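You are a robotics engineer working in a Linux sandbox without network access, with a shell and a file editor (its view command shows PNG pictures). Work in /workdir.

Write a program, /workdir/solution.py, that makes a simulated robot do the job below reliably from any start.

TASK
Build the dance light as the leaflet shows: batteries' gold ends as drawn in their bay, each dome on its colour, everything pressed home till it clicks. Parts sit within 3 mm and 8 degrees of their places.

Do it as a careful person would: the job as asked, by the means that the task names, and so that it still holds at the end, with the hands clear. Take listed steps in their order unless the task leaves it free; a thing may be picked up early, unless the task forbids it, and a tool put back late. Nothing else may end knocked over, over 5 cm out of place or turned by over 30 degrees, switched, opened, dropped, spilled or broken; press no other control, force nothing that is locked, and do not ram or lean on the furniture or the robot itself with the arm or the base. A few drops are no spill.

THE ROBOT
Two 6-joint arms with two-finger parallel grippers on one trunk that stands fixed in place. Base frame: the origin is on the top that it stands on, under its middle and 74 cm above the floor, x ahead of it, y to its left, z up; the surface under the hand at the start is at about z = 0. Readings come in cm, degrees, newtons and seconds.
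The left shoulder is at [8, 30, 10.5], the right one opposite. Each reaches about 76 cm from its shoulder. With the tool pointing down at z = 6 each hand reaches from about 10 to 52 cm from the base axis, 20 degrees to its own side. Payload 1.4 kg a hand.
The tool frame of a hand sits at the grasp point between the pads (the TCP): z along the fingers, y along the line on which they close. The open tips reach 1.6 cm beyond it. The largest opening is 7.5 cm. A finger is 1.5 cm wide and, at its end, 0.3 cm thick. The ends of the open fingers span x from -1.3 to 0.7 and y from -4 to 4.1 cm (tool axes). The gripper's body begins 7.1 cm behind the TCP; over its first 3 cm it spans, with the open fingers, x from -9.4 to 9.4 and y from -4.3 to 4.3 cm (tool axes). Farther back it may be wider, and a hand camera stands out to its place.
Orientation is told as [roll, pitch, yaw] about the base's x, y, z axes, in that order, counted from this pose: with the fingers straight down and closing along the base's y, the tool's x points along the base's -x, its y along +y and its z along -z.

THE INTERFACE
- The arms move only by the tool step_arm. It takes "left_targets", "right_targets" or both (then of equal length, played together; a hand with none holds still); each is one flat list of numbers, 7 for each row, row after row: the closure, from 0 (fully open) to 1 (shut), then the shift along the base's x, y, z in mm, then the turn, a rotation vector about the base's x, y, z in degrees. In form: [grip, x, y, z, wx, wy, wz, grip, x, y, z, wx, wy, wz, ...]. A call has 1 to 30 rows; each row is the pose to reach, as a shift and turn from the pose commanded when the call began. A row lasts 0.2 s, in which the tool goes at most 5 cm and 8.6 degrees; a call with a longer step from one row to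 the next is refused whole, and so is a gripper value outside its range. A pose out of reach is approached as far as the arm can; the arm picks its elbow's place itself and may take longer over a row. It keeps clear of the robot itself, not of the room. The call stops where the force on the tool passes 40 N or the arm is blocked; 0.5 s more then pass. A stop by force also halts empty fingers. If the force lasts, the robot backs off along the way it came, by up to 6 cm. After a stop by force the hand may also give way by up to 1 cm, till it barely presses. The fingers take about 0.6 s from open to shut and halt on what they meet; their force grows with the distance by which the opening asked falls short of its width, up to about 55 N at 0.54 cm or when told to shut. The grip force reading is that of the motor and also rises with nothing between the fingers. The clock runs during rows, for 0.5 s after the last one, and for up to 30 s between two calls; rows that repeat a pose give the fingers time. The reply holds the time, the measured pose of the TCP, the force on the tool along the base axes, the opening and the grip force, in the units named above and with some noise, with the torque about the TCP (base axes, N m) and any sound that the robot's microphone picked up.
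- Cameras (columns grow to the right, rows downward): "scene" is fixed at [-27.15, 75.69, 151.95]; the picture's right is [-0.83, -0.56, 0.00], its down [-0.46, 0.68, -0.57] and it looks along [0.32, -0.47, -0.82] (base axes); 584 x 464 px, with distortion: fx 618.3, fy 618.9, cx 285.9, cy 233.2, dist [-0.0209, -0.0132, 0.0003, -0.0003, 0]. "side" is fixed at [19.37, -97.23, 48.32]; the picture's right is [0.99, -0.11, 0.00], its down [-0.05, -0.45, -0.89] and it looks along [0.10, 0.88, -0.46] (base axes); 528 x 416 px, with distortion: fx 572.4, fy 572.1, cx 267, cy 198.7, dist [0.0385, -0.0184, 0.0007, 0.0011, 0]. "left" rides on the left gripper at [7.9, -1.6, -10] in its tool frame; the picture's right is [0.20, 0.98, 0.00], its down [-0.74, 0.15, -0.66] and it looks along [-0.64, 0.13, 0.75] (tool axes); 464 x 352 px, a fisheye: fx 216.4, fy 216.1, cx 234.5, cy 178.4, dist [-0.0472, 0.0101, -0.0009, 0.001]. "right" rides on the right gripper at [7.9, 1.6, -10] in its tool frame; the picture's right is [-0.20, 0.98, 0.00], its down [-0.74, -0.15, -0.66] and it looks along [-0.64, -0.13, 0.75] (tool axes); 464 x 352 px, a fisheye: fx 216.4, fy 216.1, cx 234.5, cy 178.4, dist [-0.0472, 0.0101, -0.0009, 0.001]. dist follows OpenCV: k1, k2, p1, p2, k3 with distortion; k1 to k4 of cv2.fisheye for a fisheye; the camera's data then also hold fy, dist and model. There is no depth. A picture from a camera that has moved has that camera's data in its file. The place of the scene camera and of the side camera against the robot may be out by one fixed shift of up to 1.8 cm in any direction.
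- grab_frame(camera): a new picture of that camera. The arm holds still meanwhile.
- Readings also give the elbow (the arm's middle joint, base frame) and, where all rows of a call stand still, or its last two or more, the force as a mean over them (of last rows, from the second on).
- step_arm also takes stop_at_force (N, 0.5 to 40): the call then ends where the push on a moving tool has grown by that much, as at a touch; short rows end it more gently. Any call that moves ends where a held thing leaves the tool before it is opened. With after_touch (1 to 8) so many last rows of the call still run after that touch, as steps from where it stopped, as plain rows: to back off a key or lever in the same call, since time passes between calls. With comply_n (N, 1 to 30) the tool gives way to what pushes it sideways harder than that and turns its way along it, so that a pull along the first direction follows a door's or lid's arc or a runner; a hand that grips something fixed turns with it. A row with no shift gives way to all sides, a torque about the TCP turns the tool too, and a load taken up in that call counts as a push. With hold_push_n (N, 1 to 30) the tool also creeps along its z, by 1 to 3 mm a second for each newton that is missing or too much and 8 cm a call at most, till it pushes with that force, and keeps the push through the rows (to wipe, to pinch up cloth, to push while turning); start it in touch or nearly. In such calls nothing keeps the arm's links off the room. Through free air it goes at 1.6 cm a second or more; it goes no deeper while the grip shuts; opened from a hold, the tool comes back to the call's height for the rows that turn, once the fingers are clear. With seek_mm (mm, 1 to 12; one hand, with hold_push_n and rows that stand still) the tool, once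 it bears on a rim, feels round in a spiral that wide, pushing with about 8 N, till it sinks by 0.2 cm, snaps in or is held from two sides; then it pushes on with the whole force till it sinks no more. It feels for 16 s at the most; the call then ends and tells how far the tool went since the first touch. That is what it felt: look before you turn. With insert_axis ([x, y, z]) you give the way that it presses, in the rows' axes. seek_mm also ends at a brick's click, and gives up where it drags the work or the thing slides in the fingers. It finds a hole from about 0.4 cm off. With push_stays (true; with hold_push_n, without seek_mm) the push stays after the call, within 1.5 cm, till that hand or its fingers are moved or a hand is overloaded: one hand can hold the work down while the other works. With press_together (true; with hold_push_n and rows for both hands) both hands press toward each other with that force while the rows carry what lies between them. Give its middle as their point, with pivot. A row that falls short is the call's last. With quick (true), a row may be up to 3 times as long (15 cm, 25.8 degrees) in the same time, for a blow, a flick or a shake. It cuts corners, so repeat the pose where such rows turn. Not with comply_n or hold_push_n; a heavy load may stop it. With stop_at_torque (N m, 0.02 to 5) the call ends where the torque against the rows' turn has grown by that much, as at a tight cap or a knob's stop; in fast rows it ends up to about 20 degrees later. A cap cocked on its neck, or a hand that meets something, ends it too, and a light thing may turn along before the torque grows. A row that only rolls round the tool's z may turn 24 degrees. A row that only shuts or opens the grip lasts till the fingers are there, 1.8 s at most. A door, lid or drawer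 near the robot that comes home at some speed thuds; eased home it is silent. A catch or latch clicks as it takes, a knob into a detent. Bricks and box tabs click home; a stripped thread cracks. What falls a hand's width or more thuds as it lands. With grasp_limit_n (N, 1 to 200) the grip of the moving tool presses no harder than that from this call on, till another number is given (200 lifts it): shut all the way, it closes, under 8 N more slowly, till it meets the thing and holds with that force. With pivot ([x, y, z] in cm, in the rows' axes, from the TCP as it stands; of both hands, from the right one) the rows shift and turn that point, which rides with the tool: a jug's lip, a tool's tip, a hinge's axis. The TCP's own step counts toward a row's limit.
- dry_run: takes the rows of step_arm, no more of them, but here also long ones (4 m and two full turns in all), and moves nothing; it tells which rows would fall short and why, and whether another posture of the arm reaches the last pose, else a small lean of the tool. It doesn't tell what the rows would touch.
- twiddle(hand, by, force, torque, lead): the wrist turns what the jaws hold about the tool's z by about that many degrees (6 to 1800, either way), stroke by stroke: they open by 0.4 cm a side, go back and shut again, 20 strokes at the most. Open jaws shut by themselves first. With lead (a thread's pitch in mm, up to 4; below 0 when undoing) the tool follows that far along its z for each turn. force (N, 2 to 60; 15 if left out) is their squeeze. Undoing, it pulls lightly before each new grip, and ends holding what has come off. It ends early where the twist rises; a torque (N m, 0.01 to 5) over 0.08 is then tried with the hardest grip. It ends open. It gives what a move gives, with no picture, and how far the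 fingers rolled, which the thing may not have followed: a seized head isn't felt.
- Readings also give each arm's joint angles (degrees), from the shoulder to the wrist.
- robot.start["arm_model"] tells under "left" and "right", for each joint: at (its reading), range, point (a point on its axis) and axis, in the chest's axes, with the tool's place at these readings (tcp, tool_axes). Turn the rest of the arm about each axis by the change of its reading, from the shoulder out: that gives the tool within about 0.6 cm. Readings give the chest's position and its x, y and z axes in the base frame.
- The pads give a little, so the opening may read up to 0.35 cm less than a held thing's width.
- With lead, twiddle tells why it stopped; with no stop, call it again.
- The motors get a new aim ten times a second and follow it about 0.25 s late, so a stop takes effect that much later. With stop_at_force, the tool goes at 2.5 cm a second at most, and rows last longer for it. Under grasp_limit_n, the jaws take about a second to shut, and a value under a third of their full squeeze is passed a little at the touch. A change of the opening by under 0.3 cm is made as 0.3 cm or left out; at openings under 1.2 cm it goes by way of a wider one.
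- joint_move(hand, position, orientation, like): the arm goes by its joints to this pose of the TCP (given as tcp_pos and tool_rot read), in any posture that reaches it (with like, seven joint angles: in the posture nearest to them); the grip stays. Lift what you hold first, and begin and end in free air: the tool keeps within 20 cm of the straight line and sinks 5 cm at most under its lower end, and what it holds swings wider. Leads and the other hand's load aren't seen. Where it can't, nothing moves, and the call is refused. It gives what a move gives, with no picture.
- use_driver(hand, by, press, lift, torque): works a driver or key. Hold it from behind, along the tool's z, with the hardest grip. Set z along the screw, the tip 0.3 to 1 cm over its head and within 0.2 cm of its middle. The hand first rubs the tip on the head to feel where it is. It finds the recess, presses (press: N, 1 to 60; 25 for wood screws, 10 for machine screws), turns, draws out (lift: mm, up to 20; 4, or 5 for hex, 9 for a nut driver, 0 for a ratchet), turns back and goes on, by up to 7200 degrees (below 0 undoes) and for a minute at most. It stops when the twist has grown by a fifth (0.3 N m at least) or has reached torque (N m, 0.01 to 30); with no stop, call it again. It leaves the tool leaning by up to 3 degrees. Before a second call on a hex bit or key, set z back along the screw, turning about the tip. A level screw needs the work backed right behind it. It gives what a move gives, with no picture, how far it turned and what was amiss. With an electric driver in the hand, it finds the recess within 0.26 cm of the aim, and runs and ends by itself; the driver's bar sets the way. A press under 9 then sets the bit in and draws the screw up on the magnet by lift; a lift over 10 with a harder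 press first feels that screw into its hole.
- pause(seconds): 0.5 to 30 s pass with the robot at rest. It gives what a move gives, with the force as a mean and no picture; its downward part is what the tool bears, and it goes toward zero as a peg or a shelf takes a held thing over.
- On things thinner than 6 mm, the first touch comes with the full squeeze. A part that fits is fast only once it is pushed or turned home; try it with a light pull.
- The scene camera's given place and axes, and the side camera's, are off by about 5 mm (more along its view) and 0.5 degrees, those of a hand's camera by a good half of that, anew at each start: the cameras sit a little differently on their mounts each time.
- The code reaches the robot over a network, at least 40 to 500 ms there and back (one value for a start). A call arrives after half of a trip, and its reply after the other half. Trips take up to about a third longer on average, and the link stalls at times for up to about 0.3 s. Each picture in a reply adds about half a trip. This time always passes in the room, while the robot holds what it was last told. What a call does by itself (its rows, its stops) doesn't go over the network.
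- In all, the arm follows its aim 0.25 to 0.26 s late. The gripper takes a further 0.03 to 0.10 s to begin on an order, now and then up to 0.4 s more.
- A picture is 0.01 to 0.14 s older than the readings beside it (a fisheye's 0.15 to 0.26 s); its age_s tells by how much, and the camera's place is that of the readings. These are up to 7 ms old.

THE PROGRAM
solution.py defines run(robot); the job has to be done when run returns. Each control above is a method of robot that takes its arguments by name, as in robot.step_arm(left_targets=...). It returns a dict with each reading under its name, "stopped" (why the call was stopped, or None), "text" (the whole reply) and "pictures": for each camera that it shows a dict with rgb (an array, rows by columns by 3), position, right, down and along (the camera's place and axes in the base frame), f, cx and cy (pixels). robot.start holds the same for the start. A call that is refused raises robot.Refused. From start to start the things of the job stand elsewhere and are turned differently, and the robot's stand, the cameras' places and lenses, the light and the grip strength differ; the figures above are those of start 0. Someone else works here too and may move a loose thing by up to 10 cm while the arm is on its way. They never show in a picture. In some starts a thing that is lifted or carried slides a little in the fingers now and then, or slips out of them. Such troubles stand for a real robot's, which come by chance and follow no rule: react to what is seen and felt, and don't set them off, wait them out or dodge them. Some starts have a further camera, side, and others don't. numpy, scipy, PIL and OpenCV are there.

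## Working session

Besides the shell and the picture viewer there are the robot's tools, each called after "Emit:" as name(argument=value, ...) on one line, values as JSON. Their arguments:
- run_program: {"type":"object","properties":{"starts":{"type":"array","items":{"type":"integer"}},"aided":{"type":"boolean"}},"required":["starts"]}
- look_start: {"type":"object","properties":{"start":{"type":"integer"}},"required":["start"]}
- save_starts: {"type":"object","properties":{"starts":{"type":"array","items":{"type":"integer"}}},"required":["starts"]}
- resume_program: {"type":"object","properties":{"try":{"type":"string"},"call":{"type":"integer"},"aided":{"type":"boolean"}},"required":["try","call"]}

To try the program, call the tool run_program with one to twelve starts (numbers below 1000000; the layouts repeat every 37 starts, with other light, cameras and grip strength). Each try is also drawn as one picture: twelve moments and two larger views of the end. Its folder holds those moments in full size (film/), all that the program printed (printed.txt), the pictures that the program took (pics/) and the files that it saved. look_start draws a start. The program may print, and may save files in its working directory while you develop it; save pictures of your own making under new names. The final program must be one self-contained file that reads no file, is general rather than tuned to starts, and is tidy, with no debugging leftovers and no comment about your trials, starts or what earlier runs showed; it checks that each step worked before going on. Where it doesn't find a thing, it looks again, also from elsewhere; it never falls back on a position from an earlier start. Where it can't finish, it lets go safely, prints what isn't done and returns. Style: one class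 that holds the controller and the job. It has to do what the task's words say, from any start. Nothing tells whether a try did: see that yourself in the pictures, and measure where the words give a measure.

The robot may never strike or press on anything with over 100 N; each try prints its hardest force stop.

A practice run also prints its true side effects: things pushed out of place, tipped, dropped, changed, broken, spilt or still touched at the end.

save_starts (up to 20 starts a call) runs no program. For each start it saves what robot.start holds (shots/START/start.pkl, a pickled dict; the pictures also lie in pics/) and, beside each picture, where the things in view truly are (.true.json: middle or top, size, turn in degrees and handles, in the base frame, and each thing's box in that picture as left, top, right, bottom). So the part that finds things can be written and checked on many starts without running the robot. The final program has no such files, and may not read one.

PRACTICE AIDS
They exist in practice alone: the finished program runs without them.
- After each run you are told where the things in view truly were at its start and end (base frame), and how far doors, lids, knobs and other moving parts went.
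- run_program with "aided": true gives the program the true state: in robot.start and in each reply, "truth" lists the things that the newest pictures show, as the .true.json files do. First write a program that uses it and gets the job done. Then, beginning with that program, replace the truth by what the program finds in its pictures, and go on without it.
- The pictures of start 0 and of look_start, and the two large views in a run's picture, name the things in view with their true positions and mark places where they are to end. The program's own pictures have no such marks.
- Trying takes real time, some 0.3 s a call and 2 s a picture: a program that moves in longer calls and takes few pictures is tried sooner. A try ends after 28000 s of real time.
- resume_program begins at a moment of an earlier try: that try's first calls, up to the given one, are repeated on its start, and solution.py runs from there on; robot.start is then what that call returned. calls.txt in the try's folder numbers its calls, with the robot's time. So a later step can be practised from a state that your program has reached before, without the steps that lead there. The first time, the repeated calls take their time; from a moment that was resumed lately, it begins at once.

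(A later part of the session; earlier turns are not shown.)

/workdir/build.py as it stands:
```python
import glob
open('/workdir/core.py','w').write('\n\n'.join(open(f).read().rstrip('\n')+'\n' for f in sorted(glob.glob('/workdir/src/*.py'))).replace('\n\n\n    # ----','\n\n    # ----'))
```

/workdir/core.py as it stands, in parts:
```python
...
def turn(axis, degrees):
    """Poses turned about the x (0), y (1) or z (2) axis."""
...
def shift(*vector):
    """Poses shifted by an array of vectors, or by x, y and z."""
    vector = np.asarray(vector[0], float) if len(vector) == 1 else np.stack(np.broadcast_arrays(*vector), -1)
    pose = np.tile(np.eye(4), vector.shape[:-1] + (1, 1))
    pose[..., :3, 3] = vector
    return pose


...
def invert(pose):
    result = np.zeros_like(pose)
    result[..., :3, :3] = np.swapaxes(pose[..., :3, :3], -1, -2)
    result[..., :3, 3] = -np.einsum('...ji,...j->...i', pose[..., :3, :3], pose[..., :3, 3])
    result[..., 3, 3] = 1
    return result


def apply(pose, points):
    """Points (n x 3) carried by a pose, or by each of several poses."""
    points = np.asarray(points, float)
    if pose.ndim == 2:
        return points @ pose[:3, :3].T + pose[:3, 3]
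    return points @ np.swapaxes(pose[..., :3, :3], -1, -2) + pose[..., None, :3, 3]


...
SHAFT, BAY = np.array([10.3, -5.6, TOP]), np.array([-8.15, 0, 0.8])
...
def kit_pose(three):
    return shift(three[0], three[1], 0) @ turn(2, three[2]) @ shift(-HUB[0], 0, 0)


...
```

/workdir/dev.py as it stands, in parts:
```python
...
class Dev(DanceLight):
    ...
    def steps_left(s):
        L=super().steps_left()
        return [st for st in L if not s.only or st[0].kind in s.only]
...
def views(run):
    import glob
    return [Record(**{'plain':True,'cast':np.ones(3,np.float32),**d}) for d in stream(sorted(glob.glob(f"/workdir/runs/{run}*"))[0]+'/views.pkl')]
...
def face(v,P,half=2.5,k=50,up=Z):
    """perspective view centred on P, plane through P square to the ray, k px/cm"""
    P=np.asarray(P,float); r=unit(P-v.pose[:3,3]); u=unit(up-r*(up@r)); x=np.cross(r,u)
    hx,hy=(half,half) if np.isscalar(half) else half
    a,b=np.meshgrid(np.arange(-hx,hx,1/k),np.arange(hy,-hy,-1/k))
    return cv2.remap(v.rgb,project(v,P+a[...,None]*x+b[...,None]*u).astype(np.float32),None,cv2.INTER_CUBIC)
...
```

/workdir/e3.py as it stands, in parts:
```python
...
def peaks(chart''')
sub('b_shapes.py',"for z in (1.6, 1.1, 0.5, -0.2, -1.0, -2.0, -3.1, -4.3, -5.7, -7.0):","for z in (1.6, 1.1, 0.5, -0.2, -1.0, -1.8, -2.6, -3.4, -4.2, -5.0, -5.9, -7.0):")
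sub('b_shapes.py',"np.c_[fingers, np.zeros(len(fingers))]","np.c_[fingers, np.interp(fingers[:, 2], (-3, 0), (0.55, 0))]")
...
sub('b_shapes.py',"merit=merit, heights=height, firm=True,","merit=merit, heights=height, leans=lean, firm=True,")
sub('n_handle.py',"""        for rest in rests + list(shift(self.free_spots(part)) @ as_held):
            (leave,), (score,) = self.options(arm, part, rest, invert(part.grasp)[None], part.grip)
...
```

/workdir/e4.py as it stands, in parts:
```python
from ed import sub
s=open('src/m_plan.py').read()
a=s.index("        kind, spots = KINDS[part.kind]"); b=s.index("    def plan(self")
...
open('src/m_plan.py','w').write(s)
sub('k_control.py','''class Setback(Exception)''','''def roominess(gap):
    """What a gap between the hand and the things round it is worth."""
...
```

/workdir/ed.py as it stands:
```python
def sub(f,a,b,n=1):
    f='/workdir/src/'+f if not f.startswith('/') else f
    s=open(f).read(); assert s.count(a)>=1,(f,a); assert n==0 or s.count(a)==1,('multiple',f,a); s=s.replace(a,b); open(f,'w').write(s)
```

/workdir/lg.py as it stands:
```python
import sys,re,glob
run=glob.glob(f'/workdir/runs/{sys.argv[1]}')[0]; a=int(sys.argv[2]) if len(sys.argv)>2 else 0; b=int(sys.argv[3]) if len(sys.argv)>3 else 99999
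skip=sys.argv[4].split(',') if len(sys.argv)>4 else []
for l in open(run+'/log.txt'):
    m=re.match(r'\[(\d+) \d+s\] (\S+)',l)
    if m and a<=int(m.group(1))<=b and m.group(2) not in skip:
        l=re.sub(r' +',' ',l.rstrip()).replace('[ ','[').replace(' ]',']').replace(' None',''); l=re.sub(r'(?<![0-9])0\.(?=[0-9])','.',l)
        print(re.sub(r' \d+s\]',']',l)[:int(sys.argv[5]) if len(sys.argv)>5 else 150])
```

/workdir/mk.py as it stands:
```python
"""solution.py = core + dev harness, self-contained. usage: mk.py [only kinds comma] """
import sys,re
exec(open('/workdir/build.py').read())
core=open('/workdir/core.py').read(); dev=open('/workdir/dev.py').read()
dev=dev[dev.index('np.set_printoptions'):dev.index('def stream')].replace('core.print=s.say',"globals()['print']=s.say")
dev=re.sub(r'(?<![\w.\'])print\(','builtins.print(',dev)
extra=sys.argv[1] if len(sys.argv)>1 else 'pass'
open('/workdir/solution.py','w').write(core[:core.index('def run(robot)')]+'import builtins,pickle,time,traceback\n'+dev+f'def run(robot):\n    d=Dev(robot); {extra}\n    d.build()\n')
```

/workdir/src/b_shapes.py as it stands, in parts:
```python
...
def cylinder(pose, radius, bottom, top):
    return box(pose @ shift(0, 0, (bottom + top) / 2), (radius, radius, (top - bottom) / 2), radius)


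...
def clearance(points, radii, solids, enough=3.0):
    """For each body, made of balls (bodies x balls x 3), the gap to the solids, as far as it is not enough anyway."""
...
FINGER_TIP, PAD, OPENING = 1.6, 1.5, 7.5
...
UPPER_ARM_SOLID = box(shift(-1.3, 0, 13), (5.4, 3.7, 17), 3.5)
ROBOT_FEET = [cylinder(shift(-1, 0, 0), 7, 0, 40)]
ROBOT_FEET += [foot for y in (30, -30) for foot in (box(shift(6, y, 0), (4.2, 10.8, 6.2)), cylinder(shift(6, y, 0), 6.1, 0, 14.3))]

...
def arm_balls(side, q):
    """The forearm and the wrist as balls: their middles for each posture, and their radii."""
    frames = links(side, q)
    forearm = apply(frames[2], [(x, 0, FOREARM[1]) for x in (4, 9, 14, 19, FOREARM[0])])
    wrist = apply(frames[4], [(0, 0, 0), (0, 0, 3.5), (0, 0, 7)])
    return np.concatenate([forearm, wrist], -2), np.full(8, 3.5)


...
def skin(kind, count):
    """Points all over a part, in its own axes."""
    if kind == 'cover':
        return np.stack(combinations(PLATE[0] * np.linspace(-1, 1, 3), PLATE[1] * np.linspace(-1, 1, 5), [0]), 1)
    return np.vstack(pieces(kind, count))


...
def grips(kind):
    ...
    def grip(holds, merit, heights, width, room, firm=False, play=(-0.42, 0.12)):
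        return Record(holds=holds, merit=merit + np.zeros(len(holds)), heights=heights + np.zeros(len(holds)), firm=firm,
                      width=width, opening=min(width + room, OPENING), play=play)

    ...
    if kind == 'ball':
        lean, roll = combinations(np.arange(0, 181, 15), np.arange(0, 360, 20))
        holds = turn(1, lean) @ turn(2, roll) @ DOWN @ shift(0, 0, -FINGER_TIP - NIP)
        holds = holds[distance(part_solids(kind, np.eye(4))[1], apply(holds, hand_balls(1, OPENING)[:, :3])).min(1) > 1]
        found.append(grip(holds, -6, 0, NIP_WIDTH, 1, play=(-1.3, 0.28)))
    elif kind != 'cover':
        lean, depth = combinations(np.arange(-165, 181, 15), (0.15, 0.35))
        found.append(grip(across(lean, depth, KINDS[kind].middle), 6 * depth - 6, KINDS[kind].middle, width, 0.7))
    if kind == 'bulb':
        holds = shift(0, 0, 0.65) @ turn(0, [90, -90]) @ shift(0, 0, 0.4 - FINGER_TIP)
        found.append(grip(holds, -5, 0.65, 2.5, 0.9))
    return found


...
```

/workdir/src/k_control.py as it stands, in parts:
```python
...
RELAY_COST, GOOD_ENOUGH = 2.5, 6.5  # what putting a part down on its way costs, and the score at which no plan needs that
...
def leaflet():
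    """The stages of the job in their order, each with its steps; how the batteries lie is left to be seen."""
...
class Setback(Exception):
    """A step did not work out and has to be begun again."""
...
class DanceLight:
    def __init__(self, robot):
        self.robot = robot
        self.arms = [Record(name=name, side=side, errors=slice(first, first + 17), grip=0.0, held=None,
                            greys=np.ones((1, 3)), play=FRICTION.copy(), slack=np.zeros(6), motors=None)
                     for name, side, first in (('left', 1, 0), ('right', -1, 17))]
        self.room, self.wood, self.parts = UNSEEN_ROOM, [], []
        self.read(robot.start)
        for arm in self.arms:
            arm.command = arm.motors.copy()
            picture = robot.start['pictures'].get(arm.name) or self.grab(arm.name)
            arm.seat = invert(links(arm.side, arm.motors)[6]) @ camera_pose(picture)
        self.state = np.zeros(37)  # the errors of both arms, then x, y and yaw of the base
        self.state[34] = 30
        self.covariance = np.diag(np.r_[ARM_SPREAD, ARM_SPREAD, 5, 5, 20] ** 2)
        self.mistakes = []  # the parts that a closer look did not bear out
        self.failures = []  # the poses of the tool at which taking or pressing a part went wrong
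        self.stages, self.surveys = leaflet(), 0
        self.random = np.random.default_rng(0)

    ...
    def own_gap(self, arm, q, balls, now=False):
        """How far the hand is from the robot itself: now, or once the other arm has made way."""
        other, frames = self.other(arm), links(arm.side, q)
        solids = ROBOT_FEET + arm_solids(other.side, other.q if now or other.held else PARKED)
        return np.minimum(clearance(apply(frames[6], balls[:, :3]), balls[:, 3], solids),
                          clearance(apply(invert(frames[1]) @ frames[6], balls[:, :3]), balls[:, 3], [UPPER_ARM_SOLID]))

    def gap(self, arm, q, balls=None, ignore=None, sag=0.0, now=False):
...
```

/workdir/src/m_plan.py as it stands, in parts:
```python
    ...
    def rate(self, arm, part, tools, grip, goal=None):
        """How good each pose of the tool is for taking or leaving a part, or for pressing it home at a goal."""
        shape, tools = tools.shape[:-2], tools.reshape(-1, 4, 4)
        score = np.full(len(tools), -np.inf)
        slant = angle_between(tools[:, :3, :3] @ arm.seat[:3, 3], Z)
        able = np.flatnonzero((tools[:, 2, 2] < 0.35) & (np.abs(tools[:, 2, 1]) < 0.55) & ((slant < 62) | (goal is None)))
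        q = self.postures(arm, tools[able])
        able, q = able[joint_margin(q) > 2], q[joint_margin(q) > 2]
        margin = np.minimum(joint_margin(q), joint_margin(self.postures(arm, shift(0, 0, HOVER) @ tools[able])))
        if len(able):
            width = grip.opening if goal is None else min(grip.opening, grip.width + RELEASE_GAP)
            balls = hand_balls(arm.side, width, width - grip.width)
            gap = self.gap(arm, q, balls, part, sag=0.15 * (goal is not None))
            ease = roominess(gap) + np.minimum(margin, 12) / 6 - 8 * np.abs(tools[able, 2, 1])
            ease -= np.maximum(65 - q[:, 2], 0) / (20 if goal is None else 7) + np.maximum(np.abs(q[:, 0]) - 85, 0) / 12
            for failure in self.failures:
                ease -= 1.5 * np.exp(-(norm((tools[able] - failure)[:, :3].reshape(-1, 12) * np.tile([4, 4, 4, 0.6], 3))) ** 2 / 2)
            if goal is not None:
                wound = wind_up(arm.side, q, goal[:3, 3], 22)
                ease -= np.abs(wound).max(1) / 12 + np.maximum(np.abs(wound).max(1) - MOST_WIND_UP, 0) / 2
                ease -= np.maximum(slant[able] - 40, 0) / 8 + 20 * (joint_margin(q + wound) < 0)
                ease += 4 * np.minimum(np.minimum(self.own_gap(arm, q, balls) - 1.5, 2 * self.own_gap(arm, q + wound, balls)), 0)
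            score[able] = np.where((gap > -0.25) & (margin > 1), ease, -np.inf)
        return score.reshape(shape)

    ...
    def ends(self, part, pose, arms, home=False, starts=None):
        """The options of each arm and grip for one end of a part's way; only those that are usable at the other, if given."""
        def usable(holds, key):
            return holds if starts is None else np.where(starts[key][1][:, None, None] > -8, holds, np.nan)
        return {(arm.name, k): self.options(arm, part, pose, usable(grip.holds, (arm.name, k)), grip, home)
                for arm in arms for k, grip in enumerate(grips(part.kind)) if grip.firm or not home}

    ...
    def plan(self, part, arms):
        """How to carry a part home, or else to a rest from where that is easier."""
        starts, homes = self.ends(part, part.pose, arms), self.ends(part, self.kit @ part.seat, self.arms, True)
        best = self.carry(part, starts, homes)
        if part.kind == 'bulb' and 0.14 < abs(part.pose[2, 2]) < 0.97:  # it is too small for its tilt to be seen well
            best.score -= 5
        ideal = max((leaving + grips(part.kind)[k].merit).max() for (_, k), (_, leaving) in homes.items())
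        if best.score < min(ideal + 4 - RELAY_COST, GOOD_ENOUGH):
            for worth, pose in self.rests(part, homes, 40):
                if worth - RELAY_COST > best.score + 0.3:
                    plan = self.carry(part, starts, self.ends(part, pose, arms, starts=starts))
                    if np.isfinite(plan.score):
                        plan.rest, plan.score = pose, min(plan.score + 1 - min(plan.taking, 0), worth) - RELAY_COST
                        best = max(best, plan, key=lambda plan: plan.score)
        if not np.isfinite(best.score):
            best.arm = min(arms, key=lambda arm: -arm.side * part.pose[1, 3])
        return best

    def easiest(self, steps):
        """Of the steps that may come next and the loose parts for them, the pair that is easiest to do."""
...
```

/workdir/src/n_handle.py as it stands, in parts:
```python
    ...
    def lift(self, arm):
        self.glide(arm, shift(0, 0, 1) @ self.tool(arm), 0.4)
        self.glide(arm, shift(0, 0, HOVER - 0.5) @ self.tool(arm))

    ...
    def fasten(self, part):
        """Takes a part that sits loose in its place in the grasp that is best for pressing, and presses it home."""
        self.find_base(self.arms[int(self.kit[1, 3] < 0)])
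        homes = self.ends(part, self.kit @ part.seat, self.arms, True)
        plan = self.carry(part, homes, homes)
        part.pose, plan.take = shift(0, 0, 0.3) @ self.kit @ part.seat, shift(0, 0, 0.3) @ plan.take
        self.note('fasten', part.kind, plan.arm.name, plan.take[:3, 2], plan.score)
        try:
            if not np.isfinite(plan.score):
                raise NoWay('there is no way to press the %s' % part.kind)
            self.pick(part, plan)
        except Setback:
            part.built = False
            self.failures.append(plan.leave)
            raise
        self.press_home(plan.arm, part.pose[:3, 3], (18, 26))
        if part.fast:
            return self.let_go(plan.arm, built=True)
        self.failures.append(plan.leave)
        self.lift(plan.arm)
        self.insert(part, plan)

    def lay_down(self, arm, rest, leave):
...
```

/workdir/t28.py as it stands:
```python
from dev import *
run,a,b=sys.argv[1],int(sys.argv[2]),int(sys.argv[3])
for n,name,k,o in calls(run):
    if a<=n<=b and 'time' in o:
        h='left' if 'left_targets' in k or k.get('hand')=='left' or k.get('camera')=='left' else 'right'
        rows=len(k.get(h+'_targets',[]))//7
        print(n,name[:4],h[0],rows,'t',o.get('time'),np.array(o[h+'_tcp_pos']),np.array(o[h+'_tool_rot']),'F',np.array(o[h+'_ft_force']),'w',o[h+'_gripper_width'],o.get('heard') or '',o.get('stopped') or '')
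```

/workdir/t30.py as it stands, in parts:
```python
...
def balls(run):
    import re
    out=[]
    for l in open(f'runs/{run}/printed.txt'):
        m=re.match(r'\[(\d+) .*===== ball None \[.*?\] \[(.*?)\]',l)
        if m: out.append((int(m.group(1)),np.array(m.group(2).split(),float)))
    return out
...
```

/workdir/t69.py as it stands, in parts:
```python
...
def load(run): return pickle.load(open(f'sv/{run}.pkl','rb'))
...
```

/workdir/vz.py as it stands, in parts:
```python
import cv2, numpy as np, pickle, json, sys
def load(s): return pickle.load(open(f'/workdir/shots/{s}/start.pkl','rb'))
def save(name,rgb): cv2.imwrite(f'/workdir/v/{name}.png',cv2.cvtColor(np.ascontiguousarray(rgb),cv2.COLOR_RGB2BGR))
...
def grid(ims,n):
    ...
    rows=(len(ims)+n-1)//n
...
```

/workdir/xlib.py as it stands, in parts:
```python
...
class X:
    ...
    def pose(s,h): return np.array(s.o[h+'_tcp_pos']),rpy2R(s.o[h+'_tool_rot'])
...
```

```bash
cd /workdir; export OMP_NUM_THREADS=1 OPENBLAS_NUM_THREADS=1; python3 - <<'E'
from ed import sub
sub('b_shapes.py','''    if kind == 'bulb':
        holds = shift(0, 0, 0.65) @ turn(0, [90, -90]) @ shift(0, 0, 0.4 - FINGER_TIP)
        found.append(grip(holds, -5, 0.65, 2.5, 0.9))
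''','''    if kind in ('battery', 'bulb', 'dome', 'knob'):  # end to end, for a part that lies along something
        low, high = np.sort(skin(kind, 8)[:, 2])[[0, -1]]
        holds = shift(0, 0, (low + high) / 2) @ turn(0, [90, -90]) @ shift(0, 0, 0.28 * width - FINGER_TIP)
        found.append(grip(holds, -5, (low + high) / 2, high - low, 0.9))
''')
sub('b_shapes.py','''ROBOT_FEET = [cylinder(shift(-1, 0, 0), 7, 0, 40)]
''','''TRUNK = cylinder(shift(-1, 0, 0), 5.5, 0, 40)
ROBOT_FEET = [cylinder(shift(-1, 0, 0), 7, 0, 40)]
''')
sub('k_control.py','''        """How far the hand is from the robot itself: now, or once the other arm has made way."""''','''        """How far the hand and the forearm are from the robot itself: now, or once the other arm has made way."""''')
sub('k_control.py','''        return np.minimum(clearance(apply(frames[6], balls[:, :3]), balls[:, 3], solids),
                          clearance(apply(invert(frames[1]) @ frames[6], balls[:, :3]), balls[:, 3], [UPPER_ARM_SOLID]))
''','''        return np.min([clearance(apply(frames[6], balls[:, :3]), balls[:, 3], solids), clearance(*arm_balls(arm.side, q), [TRUNK]),
                       clearance(apply(invert(frames[1]) @ frames[6], balls[:, :3]), balls[:, 3], [UPPER_ARM_SOLID])], 0)
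''')
sub('m_plan.py','''starts[key][1][:, None, None] > -8''','''starts[key][1][:, None, None] > starts[key][1].max() - 12''')
sub('m_plan.py','''np.where((gap > -0.25) & (margin > 1)''','''np.where((gap > -self.squeeze) & (margin > 1)''')
sub('k_control.py','''        self.stages, self.surveys = leaflet(), 0
''','''        self.squeeze = SQUEEZE
        self.stages, self.surveys = leaflet(), 0
''')
sub('k_control.py','''RELAY_COST, GOOD''','''SQUEEZE = 0.25  # how far the fingers may have to push their way in; more for a part that cannot be had otherwise
RELAY_COST, GOOD''')
sub('n_handle.py','''            if not np.isfinite(plan.score):
                raise Setback('there is no way to take the %s' % part.kind)
''','''            if not np.isfinite(plan.score):
                self.squeeze = min(self.squeeze + 0.2, 1.0)
                raise Setback('there is no way to take the %s' % part.kind)
''')
sub('n_handle.py','''                self.lift(plan.arm)
                if plan.rest is None:''','''                self.lift(plan.arm)
                self.squeeze = SQUEEZE
                if plan.rest is None:''')
E
python3 build.py; ls runs/034_start52/snap*; cat > t89.py <<'E'
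"""plan from a snapshot: t89.py RUN N kind"""
from dev import *
import glob
def snap(run,n):
    d=DanceLight.__new__(DanceLight); d.squeeze=SQUEEZE; vars(d).update(pickle.load(open(glob.glob(f'/workdir/runs/{run}*')[0]+f'/snap{n}.pkl','rb'))); return d
if __name__=='__main__':
    d=snap(sys.argv[1],sys.argv[2]); steps=d.steps_left()[0]; step,part=d.easiest(steps); part.seat=step.seat
    print(part.kind,part.pose[:3,3],part.pose[:3,2],{k:round(float(v[1].max()),1) for k,v in d.ends(part,part.pose,d.arms).items()})
    p=d.plan(part,d.arms); print(p.arm.name,p.score,p.grip.width,p.take[:3,2],p.take[:3,1],p.rest)
E
python3 t89.py 034_start52 304
```

```text
runs/034_start52/snap112.pkl
runs/034_start52/snap163.pkl
runs/034_start52/snap264.pkl
runs/034_start52/snap280.pkl
runs/034_start52/snap295.pkl
runs/034_start52/snap304.pkl
runs/034_start52/snap313.pkl
runs/034_start52/snap328.pkl
runs/034_start52/snap342.pkl
runs/034_start52/snap351.pkl
runs/034_start52/snap366.pkl
runs/034_start52/snap381.pkl
runs/034_start52/snap85.pkl
battery [25.22  2.09  1.41] [ 0.92  0.4  -0.  ] {('left', 0): -inf, ('left', 1): -inf, ('left', 2): 3.9, ('right', 0): -inf, ('right', 1): -inf, ('right', 2): 4.9}
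right 3.2637986613295986 5.0 [ 0.04 -0.1  -0.99] [-0.92 -0.4   0.  ] [[ -0.   -0.   -1.   42. ]
 [  0.   -1.    0.  -50. ]
 [ -1.    0.    0.    1.3]
 [  0.    0.    0.    1. ]]
```

```bash
cd /workdir; ls -l --time-style=full-iso runs/034_start38/snap*.pkl runs/034_start38/film.png runs/034_start52/snap85.pkl runs/034_start52/film.png| awk '{print $7,$9}' | sort | cut -c1-8,19- | tr '\n' ' '; python3 mk.py "d.only=('battery',); d.resume=('034_start52',304)"
```

```text
00:00:00 runs/034_start38/film.png 00:00:00 runs/034_start52/film.png 23:31:24 runs/034_start38/snap80.pkl 23:31:46 runs/034_start52/snap85.pkl 23:32:17 runs/034_start38/snap115.pkl 23:32:37 runs/034_start38/snap134.pkl 23:34:01 runs/034_start38/snap197.pkl 23:34:35 runs/034_start38/snap225.pkl 23:35:27 runs/034_start38/snap258.pkl 23:37:13 runs/034_start38/snap329.pkl 23:37:31 runs/034_start38/snap345.pkl 23:38:25 runs/034_start38/snap377.pkl 23:40:14 runs/034_start38/snap444.pkl 23:41:11 runs/034_start38/snap481.pkl 23:42:34 runs/034_start38/snap531.pkl 23:44:00 runs/034_start38/snap585.pkl 23:44:57 runs/034_start38/snap618.pkl 23:45:51 runs/034_start38/snap649.pkl 23:47:22 runs/034_start38/snap702.pkl 23:48:58 runs/034_start38/snap756.pkl 23:50:25 runs/034_start38/snap807.pkl 23:51:57 runs/034_start38/snap862.pkl 23:53:36 runs/034_start38/snap927.pkl 23:54:36 runs/034_start38/snap965.pkl 23:56:51 runs/034_start38/snap1049.pkl 
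```

Emit:
resume_program(try="034_start52", call=304)

```text
start 52: the program ran to its end; ended at 861 s after 129 calls; force stops 0; side effects: none; picture: runs/035_start52/film.png
truly, at the start (base frame, cm): dance light base middle [36.6, -7.4, 2.6], turned 113.0 degrees; battery middle [25.5, 18.2, 2.1], turned -90.0 degrees; battery middle [25.5, 12.6, 2.1], turned -90.0 degrees; battery cover middle [26.6, 28.2, 1.7], turned -53.0 degrees; led bulb middle [45.4, 22.8, 1.5], turned 126.0 degrees; led bulb middle [30.0, 9.9, 1.5], turned 155.0 degrees; led bulb middle [43.8, 10.2, 1.5], turned -171.0 degrees; led bulb middle [47.6, 29.0, 1.5], turned -94.0 degrees; led bulb middle [40.0, 22.9, 1.5], turned -156.0 degrees; led bulb middle [41.6, 18.7, 1.5], turned -135.0 degrees; red dome middle [36.1, -43.5, 2.2], turned 99.0 degrees; orange dome middle [15.6, -28.8, 1.4], turned -119.0 degrees; yellow dome middle [35.1, -29.0, 2.2], turned 5.0 degrees; green dome middle [21.3, -30.7, 2.2], turned -135.0 degrees; blue dome middle [59.0, -38.8, 1.4], turned 35.0 degrees; purple dome middle [15.2, -41.1, 1.4], turned -86.0 degrees
truly, at the end (base frame, cm): dance light base middle [36.6, -7.4, 2.6], turned 113.0 degrees; battery middle [42.1, -13.9, 2.1], turned 114.0 degrees; battery middle [37.4, -15.9, 2.1], turned -66.0 degrees; battery cover middle [26.6, 28.2, 1.7], turned -53.0 degrees; led bulb middle [45.4, 22.8, 1.5], turned 126.0 degrees; led bulb middle [30.0, 9.9, 1.5], turned 155.0 degrees; led bulb middle [43.8, 10.2, 1.5], turned -171.0 degrees; led bulb middle [47.6, 29.0, 1.5], turned -94.0 degrees; led bulb middle [40.0, 22.9, 1.5], turned -156.0 degrees; led bulb middle [41.6, 18.7, 1.5], turned -135.0 degrees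; red dome middle [36.1, -43.5, 2.2], turned 99.0 degrees; orange dome middle [15.6, -28.8, 1.4], turned -119.0 degrees; yellow dome middle [35.1, -29.0, 2.2], turned 5.0 degrees; green dome middle [21.3, -30.7, 2.2], turned -135.0 degrees; blue dome middle [59.0, -38.8, 1.4], turned 35.0 degrees; purple dome middle [15.2, -41.1, 1.4], turned -86.0 degrees
[129] The dance light is built.
```

```bash
cd /workdir; python3 lg.py 035_start52 0 500 kit 150; python3 - <<'E'
from dev import *
import vz
V=views('035_start52'); W=views('034_start52')
k=kit_pose(V[-1].state[34:])
ims=[face(v,apply(k,BAY+Z),7,25,k[:3,1]) for v in [w for w in W if 84<=w.call<=86][:1]+V[-2:]]
vz.save('a',vz.grid(ims,3))
E
```

```text
[2] ===== battery [-8.15 2.53 2.1] [25.22 2.09 1.41]
[7] inspect 2 [.01 -.09 -.07] [.91 .41 .01] .55 .26
[10] inspect 3 [.02 -.07 -.06] [.91 .41 -0.] .42 .18
[13] inspect 4 [.03 -.1 -.08] [.92 .4 0.] .37 .22
[13] Setback: the battery is not where it was seen
[58] stock bulb:.55@48,28 bulb:.53@44,10 bulb:.49@41,18 bulb:.46@45,22 bulb:.45@40,22 knob:.44@39,-29 blue:.39@58,-40 yellow:.39@35,-29 bulb:.38@30,9 
[58] ===== battery [-8.15 2.53 2.1] [25.03 2.3 1.27]
[63] inspect 2 [.05 -.08 .04] [.87 .5 0.] .45 .45
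[66] inspect 3 [.06 -.06 .04] [.86 .5 -0.] .5 .45
[69] inspect 4 [.15 -.21 .02] [.89 .45 -.02] .52 .42
[69] plan right [22. 4. 1.3] 3.03 5.0 [.03 -.1 -.99] [0. -.1 -.99] [70.65 38.92 75.04 67.52 94.01 -16.16]
[77] shut 4.94 [-.08 .03 .88]
[90] inspect 2 [.21 -.08 .04] [1. -.05 -.01] .65 .53
[90] plan right True 8.8 2.6 [-.01 0. -1.] [0. 0. -1.] [25.27 25.52 94.18 56.89 91.71 6.21]
[94] hover [.05 .07 .05] .72 -.0
[97] shut 2.47 [0. -.07 .83]
[104] held [.01 -.02 -.04] 2.82 .64 2.47
[107] peck [0. 0. 0.] [-.14 0. .07] 4.7 .89 .1
[108] snap battery
[108] press 18 [-.05 .01 -.25] [.2 -.9 20.3] True
[110] pop battery
[114] fasten battery right [0. 0. -1.] 5.13
[117] hover [.02 .09 -.05] .61 -.0
[120] shut 2.47 [-.07 .06 .74]
[121] snap battery
[121] press 18 [-.02 .06 -.26] [1. -.5 20.4] True
[129] The dance light is built.
```

View /workdir/v/a.png

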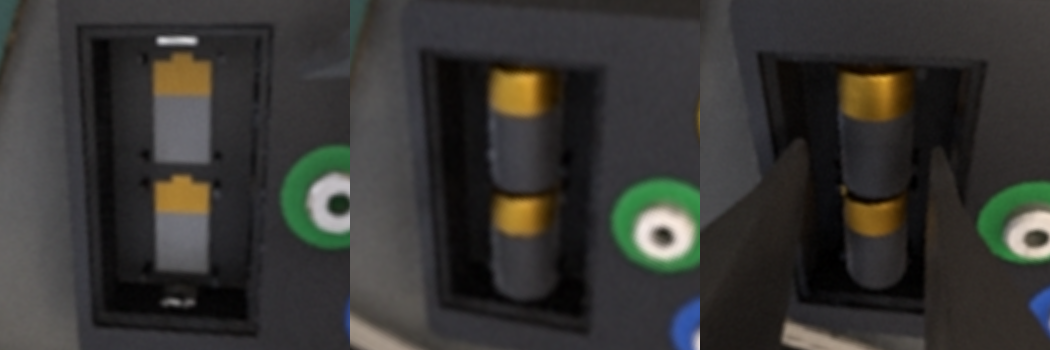

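```bash
cd /workdir; python3 t28.py 035_start52 105 124 | cut -c1-150
```

```text
105 step r 3 t 827.7 [ 37.34 -15.26   6.69] [-1.3 -5.9 19.7] F [0.6 1.5 0. ] w 2.47  
106 step r 10 t 830.3 [ 37.25 -15.11   4.84] [-1.1 -6.2 20. ] F [ 0.7 -0.5  0.8] w 2.47  
107 step r 8 t 832.5 [ 37.19 -15.14   3.3 ] [-0.9 -5.8 19.8] F [-0.3 -1.   4.7] w 2.47  
108 step r 4 t 833.9 [ 37.16 -15.17   3.04] [-0.8 -5.6 19.7] F [ 0.2 -0.9 20.3] w 2.47 snap 
109 step r 6 t 835.7 [ 37.23 -15.21   3.37] [-1.  -5.9 19.7] F [0.9 0.8 1.2] w 2.47  
110 step r 2 t 836.7 [ 37.22 -15.19   3.36] [-1.  -5.9 19.8] F [-0.4 -0.4  0.8] w 3.25 pop 
111 step r 5 t 838.3 [ 37.08 -15.27   4.06] [-1.  -5.3 19.8] F [ 0.3  0.3 -0.4] w 3.25  
112 step r 3 t 839.5 [ 37.16 -15.36   6.13] [-1.  -5.3 19.7] F [ 0.   0.1 -1.4] w 3.25  
113 step r 4 t 841.0 [33.72 -9.38 19.13] [ 10.4 -19.8  17.6] F [ 0.2 -0.7 -2.9] w 3.25  
115 step r 2 t 843.0 [33.71 -9.34 19.15] [ 10.5 -19.8  17.6] F [-0.5  0.1  0.1] w 3.95  
116 step r 4 t 844.4 [ 37.33 -15.24   5.99] [-1.5 -3.6 18.9] F [0.7 0.7 2. ] w 3.95  
118 step r 2 t 846.0 [ 37.29 -15.26   4.07] [-1.3 -3.7 19.3] F [-0.4  0.4  1.2] w 3.95  
119 step r 4 t 847.4 [ 37.38 -15.27   3.29] [-1.3 -3.4 19.1] F [1.5 0.2 1.1] w 3.95  
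120 step r 2 t 849.0 [ 37.35 -15.28   3.25] [-1.2 -3.4 19. ] F [0.8 0.  2.4] w 2.47  
121 step r 4 t 850.5 [ 37.26 -15.1    2.96] [-1.  -3.3 19.1] F [ 1.  -0.5 20.4] w 2.47 snap 
122 step r 6 t 852.3 [ 37.34 -15.19   3.29] [-1.1 -3.4 19.1] F [0.8 1.  3.4] w 2.47  
123 step r 2 t 853.5 [ 37.37 -15.21   3.27] [-1.1 -3.5 19.1] F [-0.1 -1.  -0.2] w 3.28  
124 step r 5 t 855.1 [ 37.28 -15.17   4.07] [-1.2 -3.  19.2] F [ 0.4  0.6 -0.9] w 3.28  
```

```bash
cd /workdir
python3 mk.py; cp solution.py fallback_036.py; rm -rf src_036; cp -r src src_036
```

```text
(no output)
```

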